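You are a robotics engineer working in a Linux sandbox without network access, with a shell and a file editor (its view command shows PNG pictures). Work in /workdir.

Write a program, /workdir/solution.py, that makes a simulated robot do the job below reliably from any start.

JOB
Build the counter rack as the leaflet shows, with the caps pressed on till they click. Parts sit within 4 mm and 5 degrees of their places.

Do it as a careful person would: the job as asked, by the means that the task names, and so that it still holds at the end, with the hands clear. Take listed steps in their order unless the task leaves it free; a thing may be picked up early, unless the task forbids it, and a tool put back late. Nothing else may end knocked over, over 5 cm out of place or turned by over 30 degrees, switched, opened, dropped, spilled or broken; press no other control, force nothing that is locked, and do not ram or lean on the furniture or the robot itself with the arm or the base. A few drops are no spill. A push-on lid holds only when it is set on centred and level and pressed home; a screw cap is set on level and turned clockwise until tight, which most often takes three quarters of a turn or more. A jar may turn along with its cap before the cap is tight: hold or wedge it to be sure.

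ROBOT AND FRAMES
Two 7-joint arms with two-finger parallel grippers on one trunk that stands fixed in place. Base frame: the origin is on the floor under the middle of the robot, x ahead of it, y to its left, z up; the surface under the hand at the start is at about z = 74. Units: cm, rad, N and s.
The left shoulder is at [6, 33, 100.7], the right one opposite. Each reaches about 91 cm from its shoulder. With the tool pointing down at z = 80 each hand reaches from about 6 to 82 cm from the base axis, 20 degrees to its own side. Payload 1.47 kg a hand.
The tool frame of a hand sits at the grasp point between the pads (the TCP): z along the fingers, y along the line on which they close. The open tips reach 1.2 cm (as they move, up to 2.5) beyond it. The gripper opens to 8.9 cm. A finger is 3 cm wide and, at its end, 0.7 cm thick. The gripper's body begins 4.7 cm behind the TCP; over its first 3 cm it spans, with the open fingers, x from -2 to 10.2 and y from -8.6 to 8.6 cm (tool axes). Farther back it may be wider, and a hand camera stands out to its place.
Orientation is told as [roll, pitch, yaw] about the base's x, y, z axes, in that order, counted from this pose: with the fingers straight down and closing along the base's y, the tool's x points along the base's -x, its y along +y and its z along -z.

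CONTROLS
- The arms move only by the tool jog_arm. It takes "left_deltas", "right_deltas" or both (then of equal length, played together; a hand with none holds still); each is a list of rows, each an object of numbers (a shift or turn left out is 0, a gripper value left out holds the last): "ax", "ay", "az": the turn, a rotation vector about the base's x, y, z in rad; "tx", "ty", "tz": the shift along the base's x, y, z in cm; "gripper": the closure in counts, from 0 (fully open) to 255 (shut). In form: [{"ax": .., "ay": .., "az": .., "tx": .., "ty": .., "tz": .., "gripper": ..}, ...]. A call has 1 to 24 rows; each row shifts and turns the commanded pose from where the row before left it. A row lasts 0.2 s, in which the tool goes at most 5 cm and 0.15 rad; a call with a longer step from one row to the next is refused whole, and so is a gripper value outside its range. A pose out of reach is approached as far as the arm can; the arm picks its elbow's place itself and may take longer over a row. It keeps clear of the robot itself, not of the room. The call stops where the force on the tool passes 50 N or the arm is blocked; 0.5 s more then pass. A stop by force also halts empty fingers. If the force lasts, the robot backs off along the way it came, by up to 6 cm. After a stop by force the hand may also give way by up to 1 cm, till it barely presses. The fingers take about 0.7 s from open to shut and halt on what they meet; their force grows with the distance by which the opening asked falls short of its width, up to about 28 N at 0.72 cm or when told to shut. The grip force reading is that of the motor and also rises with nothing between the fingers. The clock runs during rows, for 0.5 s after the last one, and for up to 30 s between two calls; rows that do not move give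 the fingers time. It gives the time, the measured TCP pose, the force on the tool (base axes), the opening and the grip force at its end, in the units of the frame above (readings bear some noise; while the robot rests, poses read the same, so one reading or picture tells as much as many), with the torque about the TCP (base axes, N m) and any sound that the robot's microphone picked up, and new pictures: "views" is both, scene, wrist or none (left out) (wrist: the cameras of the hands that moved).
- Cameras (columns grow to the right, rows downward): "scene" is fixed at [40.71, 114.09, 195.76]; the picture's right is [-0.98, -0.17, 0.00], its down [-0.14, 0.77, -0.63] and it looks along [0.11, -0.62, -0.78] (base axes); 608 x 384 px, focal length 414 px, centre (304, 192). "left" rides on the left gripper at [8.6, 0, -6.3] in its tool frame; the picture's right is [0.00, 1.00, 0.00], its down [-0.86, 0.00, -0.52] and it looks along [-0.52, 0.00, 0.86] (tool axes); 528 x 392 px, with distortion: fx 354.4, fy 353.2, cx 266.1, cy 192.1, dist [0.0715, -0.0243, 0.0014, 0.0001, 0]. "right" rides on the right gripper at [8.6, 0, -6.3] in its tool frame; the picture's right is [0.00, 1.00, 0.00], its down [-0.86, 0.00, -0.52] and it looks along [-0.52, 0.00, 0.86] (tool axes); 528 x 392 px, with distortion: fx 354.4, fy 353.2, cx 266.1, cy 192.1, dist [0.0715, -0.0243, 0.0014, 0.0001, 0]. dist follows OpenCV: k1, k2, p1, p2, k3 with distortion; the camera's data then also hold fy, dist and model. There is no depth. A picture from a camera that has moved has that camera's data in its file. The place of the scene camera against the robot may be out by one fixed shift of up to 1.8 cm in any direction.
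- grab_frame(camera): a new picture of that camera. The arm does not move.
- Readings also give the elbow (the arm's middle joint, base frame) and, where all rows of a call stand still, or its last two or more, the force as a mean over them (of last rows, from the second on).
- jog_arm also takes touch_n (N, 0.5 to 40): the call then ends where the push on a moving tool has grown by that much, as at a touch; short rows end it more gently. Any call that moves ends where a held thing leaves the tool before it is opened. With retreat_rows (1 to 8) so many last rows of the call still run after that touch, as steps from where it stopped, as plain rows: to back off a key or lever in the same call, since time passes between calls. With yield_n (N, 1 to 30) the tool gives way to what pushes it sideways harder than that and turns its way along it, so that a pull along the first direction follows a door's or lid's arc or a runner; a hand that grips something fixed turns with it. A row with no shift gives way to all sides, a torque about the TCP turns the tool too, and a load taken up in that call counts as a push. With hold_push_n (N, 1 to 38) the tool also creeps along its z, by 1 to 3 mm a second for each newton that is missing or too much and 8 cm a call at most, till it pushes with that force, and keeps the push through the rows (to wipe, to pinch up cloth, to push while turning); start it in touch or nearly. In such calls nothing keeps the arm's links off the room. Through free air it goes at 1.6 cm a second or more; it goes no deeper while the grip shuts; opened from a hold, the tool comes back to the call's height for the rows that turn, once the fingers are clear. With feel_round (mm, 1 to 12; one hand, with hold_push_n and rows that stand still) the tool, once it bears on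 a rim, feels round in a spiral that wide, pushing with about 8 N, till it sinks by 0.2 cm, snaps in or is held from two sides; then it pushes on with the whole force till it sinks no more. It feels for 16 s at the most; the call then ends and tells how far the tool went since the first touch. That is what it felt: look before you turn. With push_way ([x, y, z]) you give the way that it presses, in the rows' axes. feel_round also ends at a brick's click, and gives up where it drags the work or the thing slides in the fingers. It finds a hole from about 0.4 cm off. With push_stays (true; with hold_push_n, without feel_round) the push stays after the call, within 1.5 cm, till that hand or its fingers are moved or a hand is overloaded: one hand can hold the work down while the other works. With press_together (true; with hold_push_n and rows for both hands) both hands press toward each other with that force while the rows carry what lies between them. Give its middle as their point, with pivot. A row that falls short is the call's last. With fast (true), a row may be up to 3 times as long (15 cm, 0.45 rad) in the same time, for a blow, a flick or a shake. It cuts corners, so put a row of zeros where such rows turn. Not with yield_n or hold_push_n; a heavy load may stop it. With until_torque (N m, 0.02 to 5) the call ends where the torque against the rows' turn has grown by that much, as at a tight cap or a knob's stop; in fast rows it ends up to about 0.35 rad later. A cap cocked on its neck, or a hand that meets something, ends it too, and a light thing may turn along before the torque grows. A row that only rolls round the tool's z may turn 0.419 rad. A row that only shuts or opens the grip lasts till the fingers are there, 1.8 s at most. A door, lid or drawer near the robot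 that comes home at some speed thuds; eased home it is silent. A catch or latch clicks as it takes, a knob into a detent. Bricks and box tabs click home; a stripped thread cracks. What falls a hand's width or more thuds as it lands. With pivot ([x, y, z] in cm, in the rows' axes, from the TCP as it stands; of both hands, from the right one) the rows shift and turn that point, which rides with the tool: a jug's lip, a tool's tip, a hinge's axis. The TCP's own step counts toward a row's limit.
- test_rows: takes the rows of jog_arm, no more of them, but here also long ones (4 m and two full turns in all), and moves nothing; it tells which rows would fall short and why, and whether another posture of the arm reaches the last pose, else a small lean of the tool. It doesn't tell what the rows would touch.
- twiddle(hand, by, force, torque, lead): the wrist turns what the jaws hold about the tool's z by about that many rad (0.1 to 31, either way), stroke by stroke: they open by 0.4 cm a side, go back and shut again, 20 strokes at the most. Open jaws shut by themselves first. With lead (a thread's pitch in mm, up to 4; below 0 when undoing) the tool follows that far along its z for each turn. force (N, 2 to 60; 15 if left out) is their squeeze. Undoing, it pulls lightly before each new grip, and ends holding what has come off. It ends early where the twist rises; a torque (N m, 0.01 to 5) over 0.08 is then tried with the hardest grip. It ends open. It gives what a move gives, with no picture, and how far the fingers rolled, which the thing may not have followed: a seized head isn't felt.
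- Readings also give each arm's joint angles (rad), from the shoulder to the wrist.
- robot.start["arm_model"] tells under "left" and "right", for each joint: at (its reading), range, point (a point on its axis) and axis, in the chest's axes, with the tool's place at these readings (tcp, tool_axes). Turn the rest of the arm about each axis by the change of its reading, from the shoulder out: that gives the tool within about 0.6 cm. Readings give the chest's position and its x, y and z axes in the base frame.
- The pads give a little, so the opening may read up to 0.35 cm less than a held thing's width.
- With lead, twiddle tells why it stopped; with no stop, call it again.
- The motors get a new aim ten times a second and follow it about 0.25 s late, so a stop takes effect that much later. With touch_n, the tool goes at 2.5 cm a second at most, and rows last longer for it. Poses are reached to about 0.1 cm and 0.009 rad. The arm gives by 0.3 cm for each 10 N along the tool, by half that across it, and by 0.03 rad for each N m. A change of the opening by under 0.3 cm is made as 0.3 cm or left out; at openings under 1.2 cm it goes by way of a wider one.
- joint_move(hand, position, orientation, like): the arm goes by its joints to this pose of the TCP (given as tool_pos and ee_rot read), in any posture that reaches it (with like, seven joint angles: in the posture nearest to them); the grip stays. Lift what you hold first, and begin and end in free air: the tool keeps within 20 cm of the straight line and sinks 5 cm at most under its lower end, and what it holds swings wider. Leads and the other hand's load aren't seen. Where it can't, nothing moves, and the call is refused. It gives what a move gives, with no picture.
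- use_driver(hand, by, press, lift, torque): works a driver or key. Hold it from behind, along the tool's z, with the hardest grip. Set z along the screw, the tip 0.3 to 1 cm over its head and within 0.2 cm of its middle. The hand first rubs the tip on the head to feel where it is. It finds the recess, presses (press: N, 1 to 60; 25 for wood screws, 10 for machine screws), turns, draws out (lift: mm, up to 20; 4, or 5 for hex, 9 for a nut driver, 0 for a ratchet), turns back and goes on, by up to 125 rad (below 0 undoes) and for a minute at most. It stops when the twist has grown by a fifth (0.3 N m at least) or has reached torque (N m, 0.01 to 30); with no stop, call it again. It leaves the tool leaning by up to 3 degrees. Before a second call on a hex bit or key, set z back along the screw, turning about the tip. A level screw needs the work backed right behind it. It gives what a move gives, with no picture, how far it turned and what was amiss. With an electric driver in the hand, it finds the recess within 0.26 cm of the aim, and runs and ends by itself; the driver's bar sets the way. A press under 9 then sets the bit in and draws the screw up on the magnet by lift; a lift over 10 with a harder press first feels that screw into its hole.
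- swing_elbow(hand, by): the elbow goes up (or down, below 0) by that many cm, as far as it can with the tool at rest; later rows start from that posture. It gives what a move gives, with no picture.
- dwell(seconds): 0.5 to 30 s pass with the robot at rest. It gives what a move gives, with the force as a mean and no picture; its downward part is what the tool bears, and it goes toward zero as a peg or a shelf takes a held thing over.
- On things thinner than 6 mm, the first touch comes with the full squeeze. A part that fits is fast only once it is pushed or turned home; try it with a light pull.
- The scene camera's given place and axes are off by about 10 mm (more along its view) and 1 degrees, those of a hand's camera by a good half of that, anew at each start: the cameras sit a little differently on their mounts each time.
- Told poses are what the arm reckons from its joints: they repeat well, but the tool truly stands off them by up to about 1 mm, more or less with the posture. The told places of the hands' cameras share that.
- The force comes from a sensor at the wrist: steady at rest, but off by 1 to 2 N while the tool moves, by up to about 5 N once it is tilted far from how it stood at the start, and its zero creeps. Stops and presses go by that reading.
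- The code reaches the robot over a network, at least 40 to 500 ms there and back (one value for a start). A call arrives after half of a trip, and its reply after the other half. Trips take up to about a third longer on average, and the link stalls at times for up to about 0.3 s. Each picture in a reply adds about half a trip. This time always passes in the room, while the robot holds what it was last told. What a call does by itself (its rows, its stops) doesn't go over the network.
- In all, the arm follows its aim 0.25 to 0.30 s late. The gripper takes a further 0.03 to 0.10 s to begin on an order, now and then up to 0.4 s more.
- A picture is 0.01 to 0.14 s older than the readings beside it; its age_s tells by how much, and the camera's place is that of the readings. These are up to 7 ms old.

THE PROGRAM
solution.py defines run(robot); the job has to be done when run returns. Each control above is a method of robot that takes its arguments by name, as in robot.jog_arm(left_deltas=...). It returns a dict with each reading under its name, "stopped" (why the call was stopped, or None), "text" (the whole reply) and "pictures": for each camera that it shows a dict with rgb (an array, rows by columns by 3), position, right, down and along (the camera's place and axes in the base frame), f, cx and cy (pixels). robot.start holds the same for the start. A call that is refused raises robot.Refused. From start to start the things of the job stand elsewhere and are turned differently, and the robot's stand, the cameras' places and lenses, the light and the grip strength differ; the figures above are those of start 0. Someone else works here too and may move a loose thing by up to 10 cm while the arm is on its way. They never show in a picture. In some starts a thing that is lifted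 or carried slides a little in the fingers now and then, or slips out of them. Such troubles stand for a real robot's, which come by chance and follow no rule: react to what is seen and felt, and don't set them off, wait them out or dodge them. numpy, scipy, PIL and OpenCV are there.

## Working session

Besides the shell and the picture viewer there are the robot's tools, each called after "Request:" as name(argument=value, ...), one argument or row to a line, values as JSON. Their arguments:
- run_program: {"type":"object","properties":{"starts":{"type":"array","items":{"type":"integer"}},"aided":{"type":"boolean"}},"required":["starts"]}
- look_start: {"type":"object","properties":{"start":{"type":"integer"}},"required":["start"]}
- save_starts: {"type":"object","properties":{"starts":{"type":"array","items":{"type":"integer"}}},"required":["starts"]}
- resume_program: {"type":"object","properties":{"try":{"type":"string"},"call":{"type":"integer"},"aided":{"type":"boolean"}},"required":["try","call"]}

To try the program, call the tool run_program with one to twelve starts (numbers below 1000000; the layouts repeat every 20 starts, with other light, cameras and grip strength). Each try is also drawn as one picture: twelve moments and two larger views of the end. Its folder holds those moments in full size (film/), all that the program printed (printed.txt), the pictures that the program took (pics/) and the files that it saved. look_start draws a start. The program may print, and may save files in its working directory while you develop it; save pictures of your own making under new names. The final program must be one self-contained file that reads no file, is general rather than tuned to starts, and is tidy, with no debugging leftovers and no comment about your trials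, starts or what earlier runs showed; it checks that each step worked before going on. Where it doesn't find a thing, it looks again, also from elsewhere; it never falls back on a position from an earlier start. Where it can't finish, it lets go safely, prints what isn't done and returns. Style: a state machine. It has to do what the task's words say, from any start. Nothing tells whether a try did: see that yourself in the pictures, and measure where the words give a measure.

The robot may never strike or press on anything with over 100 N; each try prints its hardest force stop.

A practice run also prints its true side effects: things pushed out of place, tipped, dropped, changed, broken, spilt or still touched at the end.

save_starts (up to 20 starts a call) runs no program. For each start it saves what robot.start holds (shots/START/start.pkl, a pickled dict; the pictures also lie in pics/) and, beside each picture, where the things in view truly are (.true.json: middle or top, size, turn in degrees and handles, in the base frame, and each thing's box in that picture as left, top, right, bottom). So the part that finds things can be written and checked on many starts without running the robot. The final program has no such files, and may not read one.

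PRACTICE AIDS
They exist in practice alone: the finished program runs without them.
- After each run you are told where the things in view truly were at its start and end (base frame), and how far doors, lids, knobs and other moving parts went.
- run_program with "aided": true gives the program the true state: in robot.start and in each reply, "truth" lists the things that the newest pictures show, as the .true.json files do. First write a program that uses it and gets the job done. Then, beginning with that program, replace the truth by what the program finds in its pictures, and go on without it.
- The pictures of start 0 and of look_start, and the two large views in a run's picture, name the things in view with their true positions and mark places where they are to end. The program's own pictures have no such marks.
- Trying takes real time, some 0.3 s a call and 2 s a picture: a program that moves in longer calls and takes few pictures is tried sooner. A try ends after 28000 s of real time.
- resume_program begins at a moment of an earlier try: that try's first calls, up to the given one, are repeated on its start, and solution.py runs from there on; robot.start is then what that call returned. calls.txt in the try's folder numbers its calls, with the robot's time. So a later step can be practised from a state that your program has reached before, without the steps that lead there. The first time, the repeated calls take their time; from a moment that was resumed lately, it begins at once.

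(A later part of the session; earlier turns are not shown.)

```bash
cd /workdir && cat dev/src/52_detect.py dev/src/55_motion.py
```

```text
# --------------------------------------------------------------------------------------
# Finding the parts in a set of pictures
# --------------------------------------------------------------------------------------

WHOLE_TABLE = np.array([(25.0, 103.0), (-82.0, 82.0)])
GOOD_SUPPORT = 0.32


class Chart:
    """The pictures laid over one another on level planes: what lies in a plane agrees in all."""

    SCALE, BORDER = 3, 72

    def __init__(self, views, region=WHOLE_TABLE, tall=()):
        self.views, self.origin, self.layers = views, region[:, 0], {}
        self.cells = (np.diff(region)[:, 0] // 2).astype(int) + 1
        self.size = self.cells * 2 * self.SCALE
        self.sources = []
        for view in views:
            clear = 1 - cv2.dilate(view.cover([*view.blockers, *(part.blocker for part in tall)]), np.ones((5, 5)))
            clear[[0, -1]] = clear[:, [0, -1]] = 0
            tones = cv2.GaussianBlur(view.rgb @ COLOUR_AXES, (0, 0), 0.8)
            self.sources.append((cv2.merge([*cv2.split(tones), clear.astype(np.float32)]), cv2.merge(view.classes[1:])))

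    def place(self, cell):
        return self.origin + (np.asarray(cell) + 0.5) / self.SCALE

    def layer(self, height):
        """Maps of the colour classes, and of the edges by the cosine and sine of twice their way."""
        if height not in self.layers:
            axes = [start + 2 * np.arange(-1, count + 1) + 1 for start, count in zip(self.origin, self.cells)]
            grid, rim = np.stack(np.meshgrid(*axes, [height], indexing="ij"), -1)[:, :, 0], 2 * self.SCALE
            total, weight = np.zeros((*self.size, 6), np.float32), np.zeros((*self.size, 1), np.float32)
            for view, (tones, classes) in zip(self.views, self.sources):
                pixels = cv2.resize(view.project(grid).astype(np.float32), None, fx=rim, fy=rim)[rim:-rim, rim:-rim]
                flat = sample(tones, pixels)
                clear = cv2.erode(np.ascontiguousarray(flat[..., 3]), np.ones((3, 3)))[..., None]
                gx, gy = (cv2.Sobel(flat, -1, k, 1 - k)[..., :3] / (4 * flat[..., :1] + 100) for k in (0, 1))
                xx, yy, xy = dot(gx, gx), dot(gy, gy), dot(gx, gy)
                edges = cv2.merge([xx - yy, 2 * xy]) / (xx + yy + 0.07 ** 2)[..., None]
                total[..., :4] += sample(classes, pixels) * clear
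                total[..., 4:] += edges * clear
                weight += clear
            maps = (total / (weight + 0.2)).transpose(2, 0, 1)
            self.layers[height] = np.pad(maps, ((0, 0), (self.BORDER,) * 2, (self.BORDER,) * 2))
        return self.layers[height]

    def probes(self, shape, rest):
        """Where to look for the shape's colour, for other colours and for its level edges."""
        coarse = np.isinf(shape.spacing) & ~shape.printed
        points, normals = apply(rest, shape.points[coarse]), shape.normals[coarse] @ rest[:3, :3].T
        upper = normals[..., 2].min(1) > -0.9
        points, normals = points[upper], normals[upper]
        outward = unit((normals * (np.abs(normals[..., 2:]) < 0.9) * (1, 1, 0)).sum(1))
        outer = ~shape.contains(apply(inverse(rest), points + 1.2 * outward - 0.2 * Z)) & (dot(outward, points - rest[:3, 3]) > 0)
        chosen = np.random.default_rng(0).permutation(np.nonzero(outer)[0])[:40]
        points, outward, level = points[chosen], outward[chosen], normals[chosen, :, 2].max(1) > 0.9
        low = np.round(points[:, 2] * 2) / 2
        heights = np.where(points[:, 2] < TABLE + 7, low, 3 * np.round(points[:, 2] / 3))
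        return points, outward, level, heights

    def guesses(self, shape, rest):
        """Scores and frames for the shape, lying as in rest but shifted and turned on the level."""
        points, outward, level, heights = self.probes(shape, rest)
        layers = [self.layer(height) for height in heights]
        period = math.pi if shape is BAR else 2 * math.pi / len(shape.symmetry)
        step = np.clip(0.55 / norm(points[:, :2]).max(), 3 * DEG, 15 * DEG)
        best, best_yaw = np.zeros(self.size, np.float32), np.zeros(self.size, np.float32)
        for yaw in np.arange(0, period, step):
            rotation, score = turn(yaw * Z), np.zeros(self.size, np.float32)
            for point, way, edge, maps in zip(points @ rotation.T, outward @ rotation.T, level, layers):
                terms = [(shape.colour - 1, -0.5, 1.0), (shape.colour - 1, 1.1, -0.6)]
                if edge:
                    terms += [(4, 0.0, way[0] ** 2 - way[1] ** 2), (5, 0.0, 2 * way[0] * way[1])]
                for channel, offset, weight in terms:
                    x, y = (self.BORDER + round(self.SCALE * (point[k] + offset * way[k])) for k in (0, 1))
                    cv2.scaleAdd(maps[channel, x:x + self.size[0], y:y + self.size[1]], weight / len(points), score, score)
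            best_yaw[score > best] = yaw
            np.maximum(best, score, out=best)
        peaks = np.argwhere((best >= cv2.dilate(best, np.ones((7, 7)))) & (best > 0.45))
        return [(best[x, y], pose((*self.place((x, y)), 0), turn(best_yaw[x, y] * Z)) @ rest) for x, y in peaks]


def overlaps(shape, frame, parts, depth=0.5):
    """Whether the shape would reach into the table or into a part; a thing may stand in the holder."""
    others = merged([solid(*part.blocker) for part in parts if part.shape is not HOLDER])
    body = solid(pose(), shape.hull)
    return min(body_gaps(frame[None], body, others)[0], table_gaps(frame[None], body)[0]) < -depth


def levelled(shape, frame):
    """The frame, turned about the shape's middle until its steepest axis is upright."""
    steepest = frame[:3, np.argmax(np.abs(frame[2, :3]))]
    lean = cross(steepest * np.sign(steepest[2]), Z)
    return turned(frame, unit(lean) * math.asin(min(1, norm(lean))), apply(frame, shape.middle))


def settled(views, shape, fit, blockers):
    """The fit, or one that rests squarely on the table if that suits the pictures as well."""
    rest = shape.resting(levelled(shape, fit.frame), TABLE)
    if norm(apply(rest, shape.corners) - apply(fit.frame, shape.corners)).max() > 1.5:
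        return fit
    resting = fit_pose(views, shape, rest, on_table(0.5, 0.05), blockers, (5, 2))
    sunk = apply(fit.frame, shape.corners)[:, 2].min() < TABLE + 0.3
    return resting if resting.support > (0.8 if sunk else 0.97) * fit.support else fit


def evidence(fit):
    return (fit.support - 0.25) * math.sqrt(fit.count)


def best_fit(views, shape, frames, freedom, blockers, reaches=(7, 3, 2), centre=None):
    """The best of the fits that begin at each of the frames."""
    if len(frames) > 2:
        fits = [fit_pose(views, shape, frame, freedom, blockers, reaches[:1], centre) for frame in frames]
        frames = [fit.frame for fit in sorted(fits, key=evidence)[-3:]]
    return max((fit_pose(views, shape, frame, freedom, blockers, reaches, centre) for frame in frames), key=evidence)


def usual_guesses(chart, shape):
    """Frames at which the shape may stand on the table as it was laid out, each with its variants."""
    rest = shape.resting(pose(rotation=LEAFLET_LEAN if shape is LEAFLET else np.eye(3)), TABLE)
    spins = pose(rotation=turn(np.outer(np.arange(0, 360, 30 if shape is UPRIGHT else 360) * DEG, Z)))
    return [(score, frame @ spins) for score, frame in chart.guesses(shape, rest)]


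def fallen_guesses(chart, shape, heights):
    """Frames at which the shape may have come to lie, on any side and on top of other things."""
    template, rotation = (BAR, turn(X * math.pi / 2)) if shape is UPRIGHT else (shape, np.eye(3))
    rest = pose(-rotation @ shape.middle, rotation)
    return [(score, frame @ np.array(shape.alike)) for height in heights
            for score, frame in chart.guesses(template, template.resting(rest, height))]


def confirm(views, shape, guesses, known, wanted, freedom, tries):
    """Fits the likeliest guesses and keeps those that the pictures bear out."""
    found = []
    for _, frames in sorted(guesses, key=lambda guess: -guess[0]):
        if len(found) == wanted or tries == 0:
            break
        others = [*known, *found]
        taken = any(part.shape is shape and norm(part.centre - apply(frames[0], shape.middle)) < 1.8 for part in others)
        frames = [] if taken else [frame for frame in frames if not overlaps(shape, frame, others, 0.9)]
        if not frames:
            continue
        blockers = [part.blocker for part in others]
        fit = settled(views, shape, best_fit(views, shape, frames, freedom, blockers), blockers)
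        good = fit.support > GOOD_SUPPORT and fit.count > 12 and not overlaps(shape, fit.frame, others)
        if good:
            found.append(Part(shape, fit.frame))
        else:
            tries -= 1
    return found


def find(views, shape, wanted, known, region=WHOLE_TABLE, chart=None):
    """Up to so many parts of the shape besides the known ones."""
    chart = chart or Chart(views, region)
    upright = np.diag([0.6, 0.6, 0.3, 0.004, 0.004, 0.15])
    found = confirm(views, shape, usual_guesses(chart, shape), known, wanted, upright, 3)
    if len(found) < wanted and len(shape.alike) > 1:
        guesses = fallen_guesses(chart, shape, TABLE + np.array([0.0, 1.0, 2.0, 3.0]))
        found += confirm(views, shape, guesses, [*known, *found], wanted - len(found), any_way(0.7, 0.08), 8)
    return found
# --------------------------------------------------------------------------------------
# Postures and paths
# --------------------------------------------------------------------------------------

LEVERS = np.array([70.0, 70.0, 50.0, 50.0, 32.0, 32.0, 14.0])
JOINT_COSTS = np.array([0.35, 0.35, 0.3, 0.2, 0.25, 0.2, 0.12])
Reach = namedtuple("Reach", "costs joints")


def discomfort(kinematics, joints):
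    """Cost of a posture: a low elbow, a stretched arm or a joint near its limit."""
    points = kinematics.frames(joints)[0]
    stretch = norm(points[:, 4] - points[:, 0]) - kinematics.upper - kinematics.fore
    return (0.04 * (kinematics.upper + points[:, 0, 2] - points[:, 3, 2]) + 1.2 * ramp(stretch, -3.0, 0.0)
            + 1.5 * (1 - ramp(kinematics.slack(joints), 0.1, 0.5)) + 0.3 * ramp(np.abs(joints[:, [0, 2]]), 1.5, 3.0).sum(1))


def best_of_each(index, costs, count):
    """Positions of the cheapest few entries for each value of the index."""
    order = np.lexsort((costs, index))
    order = order[np.isfinite(costs[order])]
    rank = np.arange(len(order)) - np.searchsorted(index[order], index[order])
    return order[rank < count]


def reach_along(space, paths, body, present, wanted=None, anchor=-1):
    """For each path of tool poses, its cost and the posture to begin it in.

    The postures are sought at one pose of the path, the anchor, and followed to both of its ends.
    """
    kinematics, anchor = space.kinematics, anchor % paths.shape[1]
    wanted = np.arange(len(paths)) if wanted is None else np.nonzero(wanted)[0]
    result = Reach(np.full(len(paths), np.inf), np.zeros((len(paths), 7)))
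    index, joints = kinematics.solve(paths[wanted, anchor], 48)
    if not len(index):
        return result
    index, costs = wanted[index], discomfort(kinematics, joints) + np.abs(joints - present) @ JOINT_COSTS
    keep = best_of_each(index, costs + 1.5 * np.random.default_rng(0).random(len(costs)), 10)
    index, joints, costs = index[keep], joints[keep], costs[keep]
    gaps = space.arm_gaps(joints, body)
    keep = best_of_each(index, np.where(gaps > 0.3, costs - 0.3 * gaps, np.inf), 3)
    index, joints, costs, gaps = index[keep], joints[keep], costs[keep], gaps[keep]
    if not len(index):
        return result
    for steps in (range(anchor + 1, paths.shape[1]), range(anchor - 1, -1, -1)):
        now = joints
        for step in steps:
            before, (now, short) = now, kinematics.follow(now, paths[index, step], 4)
            failed = (short > 0.05) | (kinematics.slack(now) < 0.1) | (np.abs(now - before).max(1) > 0.9)
            gaps = np.where(failed, -FAR, np.minimum(gaps, space.arm_gaps(now, body)))
    costs = np.where(gaps > 0.3, costs + 0.3 * (FAR - gaps), np.inf)
    keep = best_of_each(index, costs, 1)
    result.costs[index[keep]], result.joints[index[keep]] = costs[keep], now[keep]
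    return result


def postures_between(a, b, spacing=2.5):
    return np.linspace(a, b, int(norm((b - a) * LEVERS) / spacing) + 2)


def find_path(space, body, start, goal, clearance, nearest_x):
    """Postures that lead from start to goal by straight moves of the joints, or None.

    The path keeps its clearance, except near an end that has less, and the hand ahead of nearest_x.
    """
    kinematics, ends, random = space.kinematics, np.array([start, goal]), np.random.default_rng(1)

    def room(joints):
        return np.minimum(space.gaps(joints, body), kinematics.frames(joints)[2][:, 0, 3] - nearest_x)

    at_ends = room(ends)

    def clear(joints):
        allowed = at_ends - 0.3 + 0.08 * cdist(joints * LEVERS, ends * LEVERS)
        return room(joints) >= np.minimum(clearance, allowed.min(1))

    def edge_clear(a, b):
        joints = postures_between(a, b)
        return clear(joints[::5]).all() and clear(joints).all()

    if edge_clear(start, goal):
        return [goal]
    nodes, known = ends, {(0, 1): False}
    for spread in (0.05, 0.25, 0.5, 0.9):
        line = start + np.clip(random.uniform(-0.3, 1.3, (60, 1)), 0, 1) * (goal - start)
        lifts = random.uniform(0, 1, (60, 1)) * random.uniform((-12, -8, 4), (4, 8, 24), (60, 3))
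        fresh = kinematics.follow(line, shifted(kinematics.frames(line)[2], lifts))[0] + random.normal(0, spread, (60, 7))
        fresh = np.clip(fresh, kinematics.low + 0.15, kinematics.high - 0.15)
        nodes = np.vstack([nodes, fresh[clear(fresh)]])
        weights = cdist(nodes * LEVERS, nodes * LEVERS) + 25.0
        for (a, b), free in known.items():
            weights[a, b] = weights[b, a] = weights[a, b] if free else np.inf
        for _ in range(70):
            lengths, previous = dijkstra(weights, indices=1, return_predecessors=True)
            if not np.isfinite(lengths[0]):
                break
            route = [0]
            while route[-1] != 1:
                route.append(previous[route[-1]])
            for a, b in itertools.pairwise(route):
                edge = (min(a, b), max(a, b))
                if edge not in known:
                    known[edge] = edge_clear(nodes[a], nodes[b])
                if not known[edge]:
                    weights[a, b] = weights[b, a] = np.inf
                    break
            else:
                return list(nodes[route[1:]])
    return None


def short_moves(kinematics, start, goal):
    """The straight move of the joints, cut into pieces that each keep the tool near its own line."""
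    places = kinematics.frames(np.linspace(start, goal, 15))[2][:, :3, 3]
    astray = norm(places - np.linspace(places[0], places[-1], 15)).max()
    sink = min(places[0, 2], places[-1, 2]) - places[:, 2].min()
    if astray < 12 and sink < 3 and np.abs(goal - start).max() < 2.6:
        return [goal]
    middle = (start + goal) / 2
    return short_moves(kinematics, start, middle) + short_moves(kinematics, middle, goal)
```

```bash
cd /workdir && cat dev/src/60_robot.py dev/src/62_grasps.py
```

```text
# --------------------------------------------------------------------------------------
# The robot and what it believes about the room
# --------------------------------------------------------------------------------------

ROW_KEYS = ("tx", "ty", "tz", "ax", "ay", "az")
NEAREST_EMPTY, NEAREST_LOADED = 18.0, 33.0
BEHIND = np.array([span((-40, -9), 24, (60, 220)), span((-60, -24), 200, (60, 220))])
UNSEEN = np.array([span((24, 110), 220, (TABLE, 97.0)), span((82, 110), 220, (TABLE, 102.0))])


class Setback(Exception):
    """A step did not work; the state machine decides what to try next."""


class Lost(Exception):
    """A part is not where it was believed to be."""

    def __init__(self, part, why):
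        super().__init__(f"the {part.shape.name} {why}")
        self.part = part


class Arm:
    """One arm: its readings, its load and the calls that move it."""

    def __init__(self, cell, name, kinematics):
        self.cell, self.name, self.kinematics = cell, name, kinematics
        self.side = np.sign(kinematics.shoulder[1])
        self.camera = Camera()
        self.load = self.grip = self.pinch = None
        self.way_back = []

    def read(self, reply):
        rotation = Rotation.from_euler("xyz", reply[f"{self.name}_ee_rot"]).as_matrix() @ TOOL_DOWN
        self.tool = pose(reply[f"{self.name}_tool_pos"], rotation)
        self.joints = np.array(reply[f"{self.name}_joint angles"])
        self.force = np.array(reply[f"{self.name}_contact_force"])
        self.opening = float(np.clip(reply[f"{self.name}_opening"], 0, FULL_OPENING))
        if self.load:
            self.load.frame = self.tool @ self.grip

    def hold(self, part, frame):
        """Notes that the part is in the fingers, at this frame."""
        if self.load is not part:
            self.load, self.pinch = part, self.opening
        self.grip, part.frame = inverse(self.tool) @ frame, frame

    @property
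    def other(self):
        return next(arm for arm in self.cell.arms if arm is not self)

    @property
    def body(self):
        """The hand with its load, in the tool frame."""
        return merged([hand_solid(self.opening)] + ([solid(self.grip, self.load.shape.hull)] if self.load else []))

    @property
    def balls(self):
        return link_balls(*self.kinematics.frames(self.joints))[0]

    def play_rows(self, rows, **options):
        return self.cell.call("jog_arm", **{f"{self.name}_deltas": rows}, **options)

    def jog(self, target, touch=8.0, step=1.0):
        """Feels its way along a straight line; tells whether it got to the end without a touch."""
        shift, spin = difference(self.tool, target)
        count = max(1, math.ceil(max(norm(shift) / step, norm(spin) / (0.04 * step))))
        row = dict(zip(ROW_KEYS, map(float, np.r_[shift, spin] / count)))
        return not any(self.play_rows([row] * min(24, count - first), touch_n=touch)["stopped"] for first in range(0, count, 24))

    def advance(self, target):
        """Goes one step further into a tight place, and notes the way back."""
        self.way_back.append(self.tool)
        if not self.jog(target):
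            raise Setback(f"the {self.name} hand touched something")

    def withdraw(self):
        """Goes back to free air by the way that has been noted."""
        while self.way_back:
            self.jog(self.way_back.pop(), touch=15.0, step=2.0)

    def set_opening(self, opening):
        self.play_rows([{"gripper": int(np.clip(round(255 * (1 - opening / FULL_OPENING)), 0, 255))}])

    def let_go(self, room):
        self.load = None
        self.set_opening(self.opening + room)

    def travel(self, goal):
        """Goes to a posture through free air."""
        space, body = self.cell.space(self), self.body
        nearest = NEAREST_LOADED if self.load else NEAREST_EMPTY
        for clearance in (2.8, 1.2):
            path = find_path(space, body, self.joints, goal, clearance, nearest)
            if path:
                break
        else:
            raise Setback(f"no free path for the {self.name} arm")
        for posture in path:
            for piece in short_moves(self.kinematics, self.joints, posture):
                self.move_joints(piece)

    def move_joints(self, posture):
        tool = self.kinematics.forward(posture)
        angles = Rotation.from_matrix(tool[:3, :3] @ TOOL_DOWN).as_euler("xyz")
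        reply = self.cell.call("joint_move", hand=self.name, position=tool[:3, 3].tolist(),
                               orientation=angles.tolist(), like=posture.tolist())
        if reply["stopped"] or np.abs(self.joints - posture).max() > 0.35:
            raise Setback(f"the {self.name} arm did not get to its posture")

    def look(self):
        picture = self.cell.call("grab_frame", camera=self.name)["pictures"][self.name]
        return View(picture, self.camera, self.cell.robot_blockers(self))


class Cell:
    """The two arms and the things that they know of."""

    def __init__(self, robot):
        self.robot = robot
        chest = pose(robot.start["chest position"], np.array(robot.start["chest axes"]).T)
        self.arms = [Arm(self, name, Kinematics(robot.start["arm_model"][name], chest)) for name in ("left", "right")]
        self.columns = np.array([arm.kinematics.shoulder - k * 6 * Z for arm in self.arms for k in range(2, 5)])
        self.parts = []
        self.unseen = [UNSEEN]
        self.clicks = 0
        self.random = np.random.default_rng(0)
        for arm in self.arms:
            arm.read(robot.start)

    def call(self, control, **arguments):
        try:
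            reply = getattr(self.robot, control)(**arguments)
        except self.robot.Refused as refusal:
            raise Setback(f"{control} was refused: {refusal}") from None
        for arm in self.arms:
            if f"{arm.name}_tool_pos" in reply:
                arm.read(reply)
        self.clicks += "click" in reply["text"]
        for arm in self.arms:
            if arm.load and arm.opening < 0.5 * arm.pinch:
                raise Lost(arm.load, "slipped out of the fingers")
        return reply

    def blockers(self, but):
        return [part.blocker for part in self.parts if part is not but]

    def space(self, arm, without=(), extra=(), postures=None):
        """What the arm has to keep clear of, with the other arm in the given postures or as it stands."""
        other = arm.other
        parts = [part for part in [*self.parts, *extra] if part is not arm.load and part not in without]
        solids = [solid(*part.blocker) for part in parts] + [solid(pose(), boxes) for boxes in (BEHIND, *self.unseen)]
        balls, radii = [self.columns, other.kinematics.shoulder], [np.full(len(self.columns), 6.5), LINK_RADII[:1]]
        for posture in [other.joints] if postures is None else postures:
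            frames = other.kinematics.frames(posture)
            solids.append(solid(frames[2][0], hand_boxes(other.opening)))
            if other.load and other.load not in without:
                solids.append(solid(frames[2][0] @ other.grip, other.load.shape.hull))
            balls.append(link_balls(*frames)[0])
            radii.append(LINK_RADII)
        return Space(arm.kinematics, merged(solids), np.vstack(balls), np.concatenate(radii))

    def robot_blockers(self, arm):
        """The parts of the robot that may hide something from the arm's camera."""
        cubes = arm.other.balls[:, :, None] + 0.85 * LINK_RADII[:, None, None] * (-1, 1)
        return [(arm.tool, grown(finger_boxes(arm.opening)[:8], 0.1)),
                (arm.other.tool, hand_boxes(arm.other.opening)), (pose(), cubes)]


def viewing_tools(eyes, targets, rolls=8):
    """Tool poses that put the camera at each eye, looking at its target, for several rolls."""
    along = unit(np.atleast_2d(targets - eyes))[:, None]
    level = unit(cross(along, unit(Z + 0.01 * X)))
    angles = 2 * math.pi * np.arange(rolls)[:, None] / rolls
    right = np.cos(angles) * level + np.sin(angles) * cross(along, level)
    axes = np.stack([right, cross(along, right), np.broadcast_to(along, right.shape)], -1)
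    return (pose(np.atleast_2d(eyes)[:, None], axes) @ inverse(CAMERA)).reshape(-1, 4, 4)


def go_to_best(arm, tools, costs=0.0, coming=()):
    """Takes the arm to the cheapest of the tool poses that it can get to; tells whether it did.

    It stays out of the postures that the other arm is coming to.
    """
    space, body = arm.cell.space(arm, postures=[arm.other.joints, *coming]), arm.body
    reach = reach_along(space, tools[:, None], body, arm.joints, space.hand_gaps(tools, body) > 2.5)
    total = reach.costs + costs
    for best in np.argsort(total)[:3]:
        if np.isfinite(total[best]):
            try:
                arm.travel(reach.joints[best])
                return True
            except Setback:
                continue
    return False


def park(arm, coming=()):
    """Takes the arm out of the other one's way."""
    random = arm.cell.random
    spots = random.uniform((34, 38, 108), (50, 58, 124), (24, 3)) * (1, arm.side, 1)
    rotations = turn(np.outer(random.uniform(-math.pi, math.pi, len(spots)), Z)) @ (arm.tool[:3, :3] if arm.load else TOOL_DOWN)
    go_to_best(arm, pose(spots, rotations), coming=coming)


def postures_along(arm, first, tools):
    postures = [first]
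    for tool in tools:
        postures.append(arm.kinematics.follow(postures[-1], tool[None], 6)[0][0])
    return postures


def go_to_start(arm, postures):
    """Takes the arm to the first of the postures, once the other arm has made room for all of them."""
    other = arm.other
    if arm.cell.space(other, postures=postures).gaps(other.joints[None], other.body)[0] < 1.0:
        park(other, postures)
    try:
        arm.travel(postures[0])
    except Setback:
        park(other, postures)
        arm.travel(postures[0])
# --------------------------------------------------------------------------------------
# Grasps, as tool poses in the part's frame
# --------------------------------------------------------------------------------------

Grasps = namedtuple("Grasps", "tools widths costs askew")
FINGER_ROOM = 1.1
HAND_BALLS = np.array([(0, 0, 0.5, 3.0), (0, 3.5, -4.5, 3.4), (0, -3.5, -4.5, 3.4), (0, 0, -10.5, 5.8),
                       (0, 0, -17, 5.8), (9.2, 0, -8.5, 3.6), (0, 0, -26, 8.5)])


def backed(tools, distance):
    """The tool poses, drawn back along their fingers."""
    return shifted(tools, -distance * tools[..., :3, 2])


def pinches(shape, centres, closing, width, depths, cost=0.0, askew=False, angles=range(0, 360, 15)):
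    """Grasps that close along one line round the centres, with the tips so deep beyond them."""
    first = -Z if abs(closing[2]) < 0.5 else Y
    tools, costs = [], []
    for centre, depth, angle, sign in itertools.product(np.array(centres, float), depths, angles, (1, -1)):
        approach = math.cos(angle * DEG) * first + math.sin(angle * DEG) * cross(closing, first)
        tools.append(pose(centre + approach * (depth - tip_reach(width)), axes_from(approach, sign * closing)))
        costs.append(cost + 0.1 * norm(centre - shape.middle) + 0.8 * (max(depths) - depth))
    tools, hand, part = np.array(tools), hand_solid(width + 0.4, width + FINGER_ROOM), solid(pose(), shape.hull)
    free = np.min([body_gaps(backed(tools, distance), hand, part) for distance in (0, 2, 4)], 0) > 0.15
    return Grasps(tools[free], np.full(free.sum(), width), np.array(costs)[free], np.full(free.sum(), askew))


def corner_pinches(shape, centres, width, depths):
    """Grasps on a square part that are turned against its faces, for where the arm can do no better."""
    return [pinches(shape, centres, heading((quarter + angle) * DEG),
                    round(width * math.sqrt(2) * math.cos((45 - abs(angle)) * DEG), 2), depths,
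                    cost=1.0 + abs(angle) / 15, askew=True, angles=range(-90, 91, 15))
            for quarter in (0, 90) for angle in (-30, -15, 15, 30, 45)]


@cache
def grasps_of(shape):
    if shape is UPRIGHT:
        along = [(0, 0, z) for z in (2.5, 6.3, 9.8, 11.5, 13.2, 16.5, 20.2)]
        groups = [pinches(shape, along, closing, POST, (0.55, 1.5)) for closing in (X, Y)]
        groups += corner_pinches(shape, [(0, 0, 11.5), (0, 0, 20.2)], POST, (1.8,))
    elif shape is BEAM:
        along = [(x, 0, 0) for x in range(-8, 9, 2)]
        angles = [side + tilt for side in (0, 180) for tilt in range(-60, 61, 15)]
        groups = [pinches(shape, along, Y, 1.4, (0.0, 0.75), angles=angles),
                  pinches(shape, along, Z, 2.2, (0.35, 0.9), cost=0.8, angles=angles)]
    elif shape is DECK:
        angles, depths = range(-60, 61, 10), (0.3, 0.65, 0.95)
        groups = [pinches(shape, [(x, y, 2.2) for x in (-4, -2, 0, 2, 4) for y in (-7.05, 7.05)], Y, 0.3, depths, angles=angles),
                  pinches(shape, [(x, y, 2.2) for x in (-10.65, 10.65) for y in (-2, 0, 2)], X, 0.3, depths, 3.0, angles=angles)]
        groups = [group._replace(costs=group.costs + 0.3 * np.abs(dot(group.tools[:, :2, 3], cross(group.tools[:, :3, 1], Z)[:, :2])))
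                  for group in groups]
    else:
        centre = [(0, 0, 1.0)]
        groups = [pinches(shape, centre, closing, CAP_WIDTH, (-0.1, 0.3, 0.7)) for closing in (X, Y)]
        groups += corner_pinches(shape, centre, CAP_WIDTH, (0.3, 0.7))
    return Grasps(*(np.concatenate(column) for column in zip(*groups)))


@cache
def twins_of(shape):
    """For each turn that leaves the shape as it is, which grasp each grasp turns into."""
    tools = grasps_of(shape).tools
    return np.array([cdist((symmetry @ tools).reshape(-1, 16), tools.reshape(-1, 16)).argmin(1) for symmetry in shape.symmetry])


def crowding(first, second):
    """Cost of having one hand at each of the first tool poses and the other at each of the second."""
    one, two = (HAND_BALLS[:, :3] @ np.swapaxes(tools[:, :3, :3], 1, 2) + tools[:, None, :3, 3] for tools in (first, second))
    gaps = np.full((len(first), len(second)), FAR)
    for a, b in np.ndindex(len(HAND_BALLS), len(HAND_BALLS)):
        np.minimum(gaps, cdist(one[:, a], two[:, b]) - HAND_BALLS[a, 3] - HAND_BALLS[b, 3], out=gaps)
    spread = ramp(cdist(one[:, -1], two[:, -1]), 20.0, 42.0)
    return np.where(gaps > 0.2, 0.25 * (FAR - gaps) + 2.0 * (1 - spread), np.inf).astype(np.float32)


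@cache
def crowding_of(shape):
    return crowding(grasps_of(shape).tools, grasps_of(shape).tools)
```

```bash
cd /workdir && cat dev/src/64_places.py dev/src/66_routes.py
```

```text
# --------------------------------------------------------------------------------------
# The places of the parts in the rack, and the way into each
# --------------------------------------------------------------------------------------

RACK_TOP = TABLE + PLATE + POST_HEIGHT
Step = namedtuple("Step", "frame look", defaults=(False,))


def level_frame(position, along):
    return pose(position, turn(yaw_of(along) * Z))


def raised(frame, height):
    return shifted(frame, height * Z)


class Place:
    """Where a part belongs. Its goal follows from where the things that bear it really are.

    The way in is a list of the part's frames that ends right over the goal. The hand leaves by
    drawing back along its fingers and then, where it would stand among the uprights, by rising.
    """

    shape, drops, draw_back, rise_to = None, (0.0,), 8.0, 0.0

    def __init__(self, name, bearers):
        self.name, self.bearers, self.part = name, bearers, None

    @property
    def frame(self):
        return self.part.frame if self.part else self.goal()

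    def goal(self):
        raise NotImplementedError

    def way_in(self, goal):
        raise NotImplementedError

    def key_points(self):
        """Points of the part at which it has to fit, in its own frame."""
        return self.shape.corners

    def misfit(self, frame, aim):
        return norm(apply(frame, self.key_points()) - apply(aim, self.key_points())).max()

    def play(self):
        """How the part that sits here may be off from where it was last seen."""
        return Unknown(self.part, any_way(0.2, 0.012), self.part.frame[:3, 3])


class Base(Place):
    shape = PLINTH

    def play(self):
        return Unknown(self.part, on_table(0.4, 0.015), self.part.centre)


class Socket(Place):
    shape = UPRIGHT

    def __init__(self, name, base, x, y):
        super().__init__(name, [base])
        self.seat = level_frame((x, y, PLATE), -x * X)

    def goal(self):
        return self.bearers[0].frame @ self.seat

    def way_in(self, goal):
        return [Step(raised(goal, 9.0)), Step(raised(goal, 3.6), look=True)]

    def key_points(self):
        return np.array([(0, 0, 0.0), (0, 0, 8.0)])


class Pockets(Place):
    """A beam has only 2 mm of play between its uprights, so it is swung in between them end by end."""

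    shape, drops, draw_back, rise_to = BEAM, (0.0, 0.4, 0.8, 1.2), 4.0, RACK_TOP + 5.0

    def __init__(self, name, sockets, floor):
        super().__init__(name, sockets)
        self.floor = floor

    def goal(self):
        a, b = (apply(socket.frame, (POST / 2, 0, self.floor + TONGUE_DROP)) for socket in self.bearers)
        return level_frame((a + b) / 2, b - a)

    def way_in(self, goal):
        along, over = goal[:3, 0], raised(goal, POCKET_DEPTH + 0.8)
        side = -np.sign(goal[0, 1])
        aside = side * goal[:3, 1]
        swung = turned(over, -side * 6.5 * DEG * Z, apply(over, 12.4 * X))
        beside = shifted(swung, 2.6 * aside - 0.6 * along)
        return [Step(raised(beside, RACK_TOP + 4.0 - beside[2, 3])), Step(beside, look=True),
                Step(shifted(swung, -0.6 * along)), Step(shifted(swung, 0.22 * along)),
                Step(shifted(over, 0.22 * along)), Step(over)]

    def key_points(self):
        return np.array([(-12.0, 0, 0), (12.0, 0, 0)])


class Shelf(Place):
    shape, draw_back, rise_to = DECK, 4.0, RACK_TOP + 5.0

    def __init__(self, name, beams, sockets):
        super().__init__(name, [*beams, *sockets])

    def goal(self):
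        beams, posts = (np.array([place.frame for place in group]) for group in (self.bearers[:2], self.bearers[2:]))
        along = unit(beams[0, :3, 0] + np.sign(beams[0, :3, 0] @ beams[1, :3, 0]) * beams[1, :3, 0])
        centre = beams[:, :3, 3].mean(0) + (BEAM_TOP - RIB) * Z
        between_posts = (posts[:, :3, 3] + posts[:, :3, 2] * (centre[2] - posts[:, 2:3, 3])).mean(0)
        return level_frame(centre + along * ((between_posts - centre) @ along), along)

    def way_in(self, goal):
        over_pockets = TABLE + PLATE + POCKET_FLOORS[1] + POCKET_DEPTH + 0.2 - goal[2, 3]
        last = [Step(raised(goal, 1.6), look=True)] if over_pockets > 3 else []
        return [Step(raised(goal, RACK_TOP + 3.0 - goal[2, 3])), Step(raised(goal, over_pockets), look=True), *last]

    def key_points(self):
        return np.array([(x, y, RIB) for x in (-10.5, 10.5) for y in (-6.0, 6.0)])


class PostTop(Place):
    shape, draw_back = CAP, 7.0

    def goal(self):
        return self.bearers[0].frame @ pose((POST_HEIGHT - CAP_DEPTH) * Z)

    def way_in(self, goal):
        return [Step(raised(goal, 6.0)), Step(raised(goal, CAP_DEPTH + 0.8), look=True)]


class Spot(Place):
    """A free spot on the table."""

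    def __init__(self, shape, frame):
        super().__init__("table", [])
        self.shape, self.rest = shape, frame

    def goal(self):
        return self.rest

    def way_in(self, goal):
        return [Step(raised(goal, 6.0)), Step(raised(goal, 1.0))]


def rack_stages(plinth):
    """The leaflet's steps in their order. Within a step the far side comes first."""
    base = Base("plinth", [])
    base.part = plinth
    far = np.sign(plinth.frame[0, 1])
    left = np.sign(plinth.frame[1, 0])
    rows = {name: [Socket(f"{name} {end} upright", base, 13.5 * left * x, 6.5 * far * y) for end, x in (("left", 1), ("right", -1))]
            for name, y in (("far", 1), ("near", -1))}
    sockets = [*rows["far"], *rows["near"]]
    stages = [sockets]
    for level, floor in zip(("lower", "upper"), POCKET_FLOORS):
        beams = [Pockets(f"{level} {name} beam", row, floor) for name, row in rows.items()]
        stages += [beams, [Shelf(f"{level} deck", beams, sockets)]]
    return stages + [[PostTop(f"cap of the {socket.name}", [socket]) for socket in sockets]]
# --------------------------------------------------------------------------------------
# Choosing arms and grasps
# --------------------------------------------------------------------------------------

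LEAST_GAP, HOVER, LIFT = 0.22, 8.0, 4.5
HANDOVER_COST, SET_DOWN_COST = 4.0, 25.0


def sweep(paths, anchor):
    """The poses along the paths, at most 3 cm apart, beginning with the anchor."""
    yield paths[:, anchor]
    for a, b in itertools.pairwise(paths.swapaxes(0, 1)):
        shift = b[:, :3, 3] - a[:, :3, 3]
        count = math.ceil(norm(shift).max() / 3.0)
        for k in range(count):
            yield shifted(a, shift * k / count)
    yield paths[:, -1]


def judge(arm, space, paths, widths, anchor):
    """Cost and first posture for each path of the hand, with fingers set for things of these widths."""
    kinematics = arm.kinematics
    wrists = backed(paths[:, anchor], -kinematics.wrist_in_tool[2])[:, :3, 3]
    reach = kinematics.upper + kinematics.fore + norm(kinematics.wrist_in_tool[:2])
    gaps = np.where(norm(wrists - kinematics.shoulder) < reach, FAR, -FAR)
    for width in np.unique(widths[gaps > 0]):
        hand, group = hand_solid(width, width + FINGER_ROOM), np.nonzero((widths == width) & (gaps > 0))[0]
        for tools in sweep(paths[group], anchor):
            alive = gaps[group] > LEAST_GAP
            apart = np.where(table_gaps(tools[alive], hand) > LEAST_GAP, FAR, -FAR)
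            apart[apart > 0] = body_gaps(tools[alive][apart > 0], hand, space.things)
            gaps[group[alive]] = np.minimum(gaps[group[alive]], apart)
    costs, joints = reach_along(space, paths, hand_solid(4.0), arm.joints, gaps > LEAST_GAP, anchor)
    return Reach(costs + 1.5 * (1 - ramp(gaps, LEAST_GAP, 1.5)), joints)


def picking(arm, space, part, tools, widths):
    """Cost and first posture for taking the part with each grasp; space does not hold the part."""
    at = part.frame @ tools
    lifted = body_gaps(np.array([raised(part.frame, h) for h in (0.0, 1.5, 3.0, LIFT)]), solid(pose(), part.shape.hull), space.things)
    blocked = np.inf if lifted.min() < min(0.0, lifted[0]) - 0.3 else 0.0
    costs, joints = judge(arm, space, np.stack([backed(at, HOVER), at, raised(at, LIFT)], 1), widths, 1)
    return Reach(costs + blocked, joints)


def least_drops(space, place, goals, tools, widths):
    """How far over its seat the part has to be let go, for the fingers to keep off what is below."""
    drops, seated = np.full(len(tools), place.drops[-1]), goals @ tools
    for drop, width in itertools.product(place.drops[-2::-1], np.unique(widths)):
        group = np.nonzero(widths == width)[0]
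        gaps = space.hand_gaps(raised(seated[group], drop), hand_solid(width, width + FINGER_ROOM))
        drops[group[gaps > LEAST_GAP + 0.1]] = drop
    return drops


def way_out(place, seated):
    """The hand's poses after it has let go."""
    back = backed(seated, place.draw_back)
    return [back, shifted(back, np.maximum(place.rise_to - back[..., 2:3, 3], 0.0) * Z)]


def placing(arm, space, place, goals, tools, widths):
    """Cost and first posture for bringing the part to each goal with the grasp that goes with it."""
    ways = np.array([[step.frame for step in place.way_in(goal)] for goal in goals.reshape(-1, 4, 4)]) @ tools[:, None]
    drops = least_drops(space, place, goals, tools, widths)
    seated = shifted(goals @ tools, drops[:, None] * Z)
    paths = np.concatenate([ways, np.stack([seated, *way_out(place, seated)], 1)], 1)
    costs, joints = judge(arm, space, paths, widths, ways.shape[1])
    return Reach(costs + 1.5 * drops, joints)


def passed_on(crowded, costs):
    """For each giver's grasp, the cost of going on by way of each taker's grasp."""
    return HANDOVER_COST + crowded + costs.astype(np.float32)


def onward_costs(cell, place, without=()):
    """For each arm and grasp, the cost of getting from there into the place, by up to two handovers."""
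    shape, grasps = place.shape, grasps_of(place.shape)
    direct = {}
    for arm in cell.arms:
        square, costs = ~grasps.askew, np.full(len(grasps.tools), np.inf)
        costs[square] = placing(arm, cell.space(arm, without, postures=()), place, place.goal(),
                                grasps.tools[square], grasps.widths[square]).costs
        direct[arm] = costs[twins_of(shape)].min(0)
    onward = direct
    for _ in range(2 if shape in (UPRIGHT, BEAM) else 0):
        onward = {arm: np.minimum(direct[arm], passed_on(crowding_of(shape), taking_costs(shape, onward[arm.other])).min(1))
                  for arm in cell.arms}
    return onward


def taking_costs(shape, onward):
    grasps = grasps_of(shape)
    return np.where(grasps.askew, np.inf, grasps.costs + onward)


def set_down_costs(shape):
    """Cost of going on by way of the table; it is least for grasps from the part's upper side."""
    return SET_DOWN_COST + 2.0 * (1 + grasps_of(shape).tools[:, 2, 2]) * (shape is not UPRIGHT)


Pick = namedtuple("Pick", "cost arm part tool width joints")


def best_pick(cell, part, onward=None, without=(), extra=(), unrest=0.0):
    """The cheapest way to take up a part, counting what has to follow."""
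    grasps, picks = grasps_of(part.shape), []
    usable = ~grasps.askew | (part.frame[2, 2] > 0.99)
    for arm in cell.arms:
        costs, joints = np.full(len(usable), np.inf), np.zeros((len(usable), 7))
        space = cell.space(arm, [part, *without], extra, postures=())
        costs[usable], joints[usable] = picking(arm, space, part, grasps.tools[usable], grasps.widths[usable])
        costs += grasps.costs + np.minimum(set_down_costs(part.shape), onward[arm] if onward else np.inf)
        best = np.argmin(costs + unrest * cell.random.random(len(costs)))
        picks.append(Pick(costs[best], arm, part, grasps.tools[best], grasps.widths[best], joints[best]))
    return min(picks, key=lambda pick: pick.cost)


def obstructions(cell, part, others):
    """Those of the other parts that have to go before this one can be taken up."""
    if not np.isfinite(best_pick(cell, part, None, others).cost):
        return []
    for other in sorted(others, key=lambda other: -norm(other.centre - part.centre)):
        fewer = [each for each in others if each is not other]
        if np.isfinite(best_pick(cell, part, None, fewer).cost):
            others = fewer
    return others


def plan_meeting(giver, tool, width):
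    """Postures in which the giver shows its load and the other hand hovers before this grasp on it."""
    cell, taker, part = giver.cell, giver.other, giver.load
    own = inverse(giver.grip)
    rotations = Rotation.random(2500, cell.random).as_matrix()
    across = unit(rotations @ (backed(own, 24.0) - backed(tool, 24.0))[:3, 3]) * giver.side
    forward = rotations @ (own[:3, 2] + tool[:3, 2])
    rotations = rotations[(across[:, 1] > 0.6) & (forward[:, 0] > -0.3) & (forward[:, 2] < 0.5)]
    centres = cell.random.uniform((42, -14, 88), (58, 14, 114), (len(rotations), 3))
    frames = pose(centres - rotations @ part.shape.middle, rotations)
    spaces = [cell.space(arm, [part], postures=()) for arm in (giver, taker)]
    frames = frames[spaces[0].hand_gaps(frames, solid(pose(), part.shape.hull)) > 3.0]
    if not len(frames):
        return None
    paths = (np.stack([frames @ own, backed(frames @ own, HOVER)], 1), np.stack([backed(frames @ tool, HOVER), frames @ tool], 1))
    giving = judge(giver, spaces[0], paths[0], np.full(len(frames), giver.opening + 2.0), 0)
    taking = judge(taker, spaces[1], paths[1], np.full(len(frames), width + 2.0), 1)
    costs = giving.costs + taking.costs + 0.04 * (frames[:, :3, :3] @ part.shape.middle + frames[:, :3, 3])[:, 2]
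    for k in np.argsort(costs)[:min(20, np.isfinite(costs).sum())]:
        giver_ends, taker_ends = (np.vstack([reach.joints[k], arm.kinematics.follow(reach.joints[k], path[k, 1:], 4)[0]])
                                  for arm, reach, path in zip((giver, taker), (giving, taking), paths))
        if cell.space(taker, [part], postures=giver_ends).gaps(taker_ends, hand_solid(width + 2.0)).min() > 0.8:
            return giving.joints[k], taking.joints[k]
    return None


Plan = namedtuple("Plan", "cost joints symmetry drop")


def plan_placing(arm, places):
    """For each of these places of one kind, the best way to put the load there with the grip as it is."""
    place, symmetry = places[0], np.array(arm.load.shape.symmetry)
    space = arm.cell.space(arm, postures=())
    goals = np.repeat([place.goal() for place in places], len(symmetry), 0)
    tools = np.tile(symmetry @ inverse(arm.grip), (len(places), 1, 1))
    widths = np.full(len(tools), arm.opening)
    reach, drops = placing(arm, space, place, goals, tools, widths), least_drops(space, place, goals, tools, widths)
    best = reach.costs.reshape(len(places), -1).argmin(1)
    return [Plan(reach.costs[k], reach.joints[k], symmetry[choice], drops[k])
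            for choice, k in zip(best, best + len(symmetry) * np.arange(len(places)))]


Handover = namedtuple("Handover", "cost tool width postures")


def plan_handover(giver, onward, limit, unrest):
    """The best handover that costs less than the limit, or None."""
    shape, grasps = giver.load.shape, grasps_of(giver.load.shape)
    costs = passed_on(crowding(inverse(giver.grip)[None], grasps.tools)[0], taking_costs(shape, onward[giver.other]))
    costs = costs + unrest * giver.cell.random.random(len(costs))
    for k in np.argsort(costs)[:12]:
        postures = costs[k] < limit and plan_meeting(giver, grasps.tools[k], grasps.widths[k])
        if postures:
            return Handover(costs[k], grasps.tools[k], grasps.widths[k], postures)
    return None


RESTS = {UPRIGHT: [np.eye(3), *quarter_turns((X, [1, 3]), (Y, [3]))], BEAM: [np.eye(3), *quarter_turns((X, [1, 3]))],
         DECK: [np.eye(3)], CAP: [np.eye(3), *quarter_turns((X, [1]))]}


def plan_set_down(arm, rack, onward):
    """A free spot for the load, from which it is easily taken up again once the rack stands there."""
    cell, shape, options = arm.cell, arm.load.shape, []
    things = cell.space(arm, extra=rack, postures=()).things
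    for number, rest in enumerate(RESTS[shape]):
        places = cell.random.uniform((36, -54, 0, -math.pi), (62, 54, 0, math.pi), (1500, 4))
        frames = pose(places[:, :3], turn(np.outer(places[:, 3], Z))) @ shape.resting(pose(-rest @ shape.middle, rest), TABLE)
        gaps = body_gaps(frames, solid(pose(), grown(shape.hull, 1.5)), things)
        inland = (frames[:, 0, :3] @ shape.corners.T).min(1) + frames[:, 0, 3] > 34
        chosen = np.argsort(-gaps - cell.random.random(len(gaps)))
        chosen = chosen[inland[chosen] & (gaps[chosen] > 0)][:80]
        if not len(chosen):
            continue
        spots = [Spot(shape, frame) for frame in frames[chosen]]
        plans = plan_placing(arm, spots)
        costs = np.array([plan.cost for plan in plans]) + 0.5 * (FAR - gaps[chosen])
        for k in np.argsort(costs)[:min(3, np.isfinite(costs).sum())]:
            again = best_pick(cell, Part(shape, spots[k].rest), onward, [arm.load], rack).cost
            options.append((costs[k] + again + (3.0 if number and not onward else 0.0), spots[k], plans[k]))
    cost, spot, plan = min(options, key=lambda option: option[0], default=(np.inf, None, None))
    if not np.isfinite(cost):
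        raise Setback(f"there is no spot to set the {shape.name} down")
    return spot, plan
```

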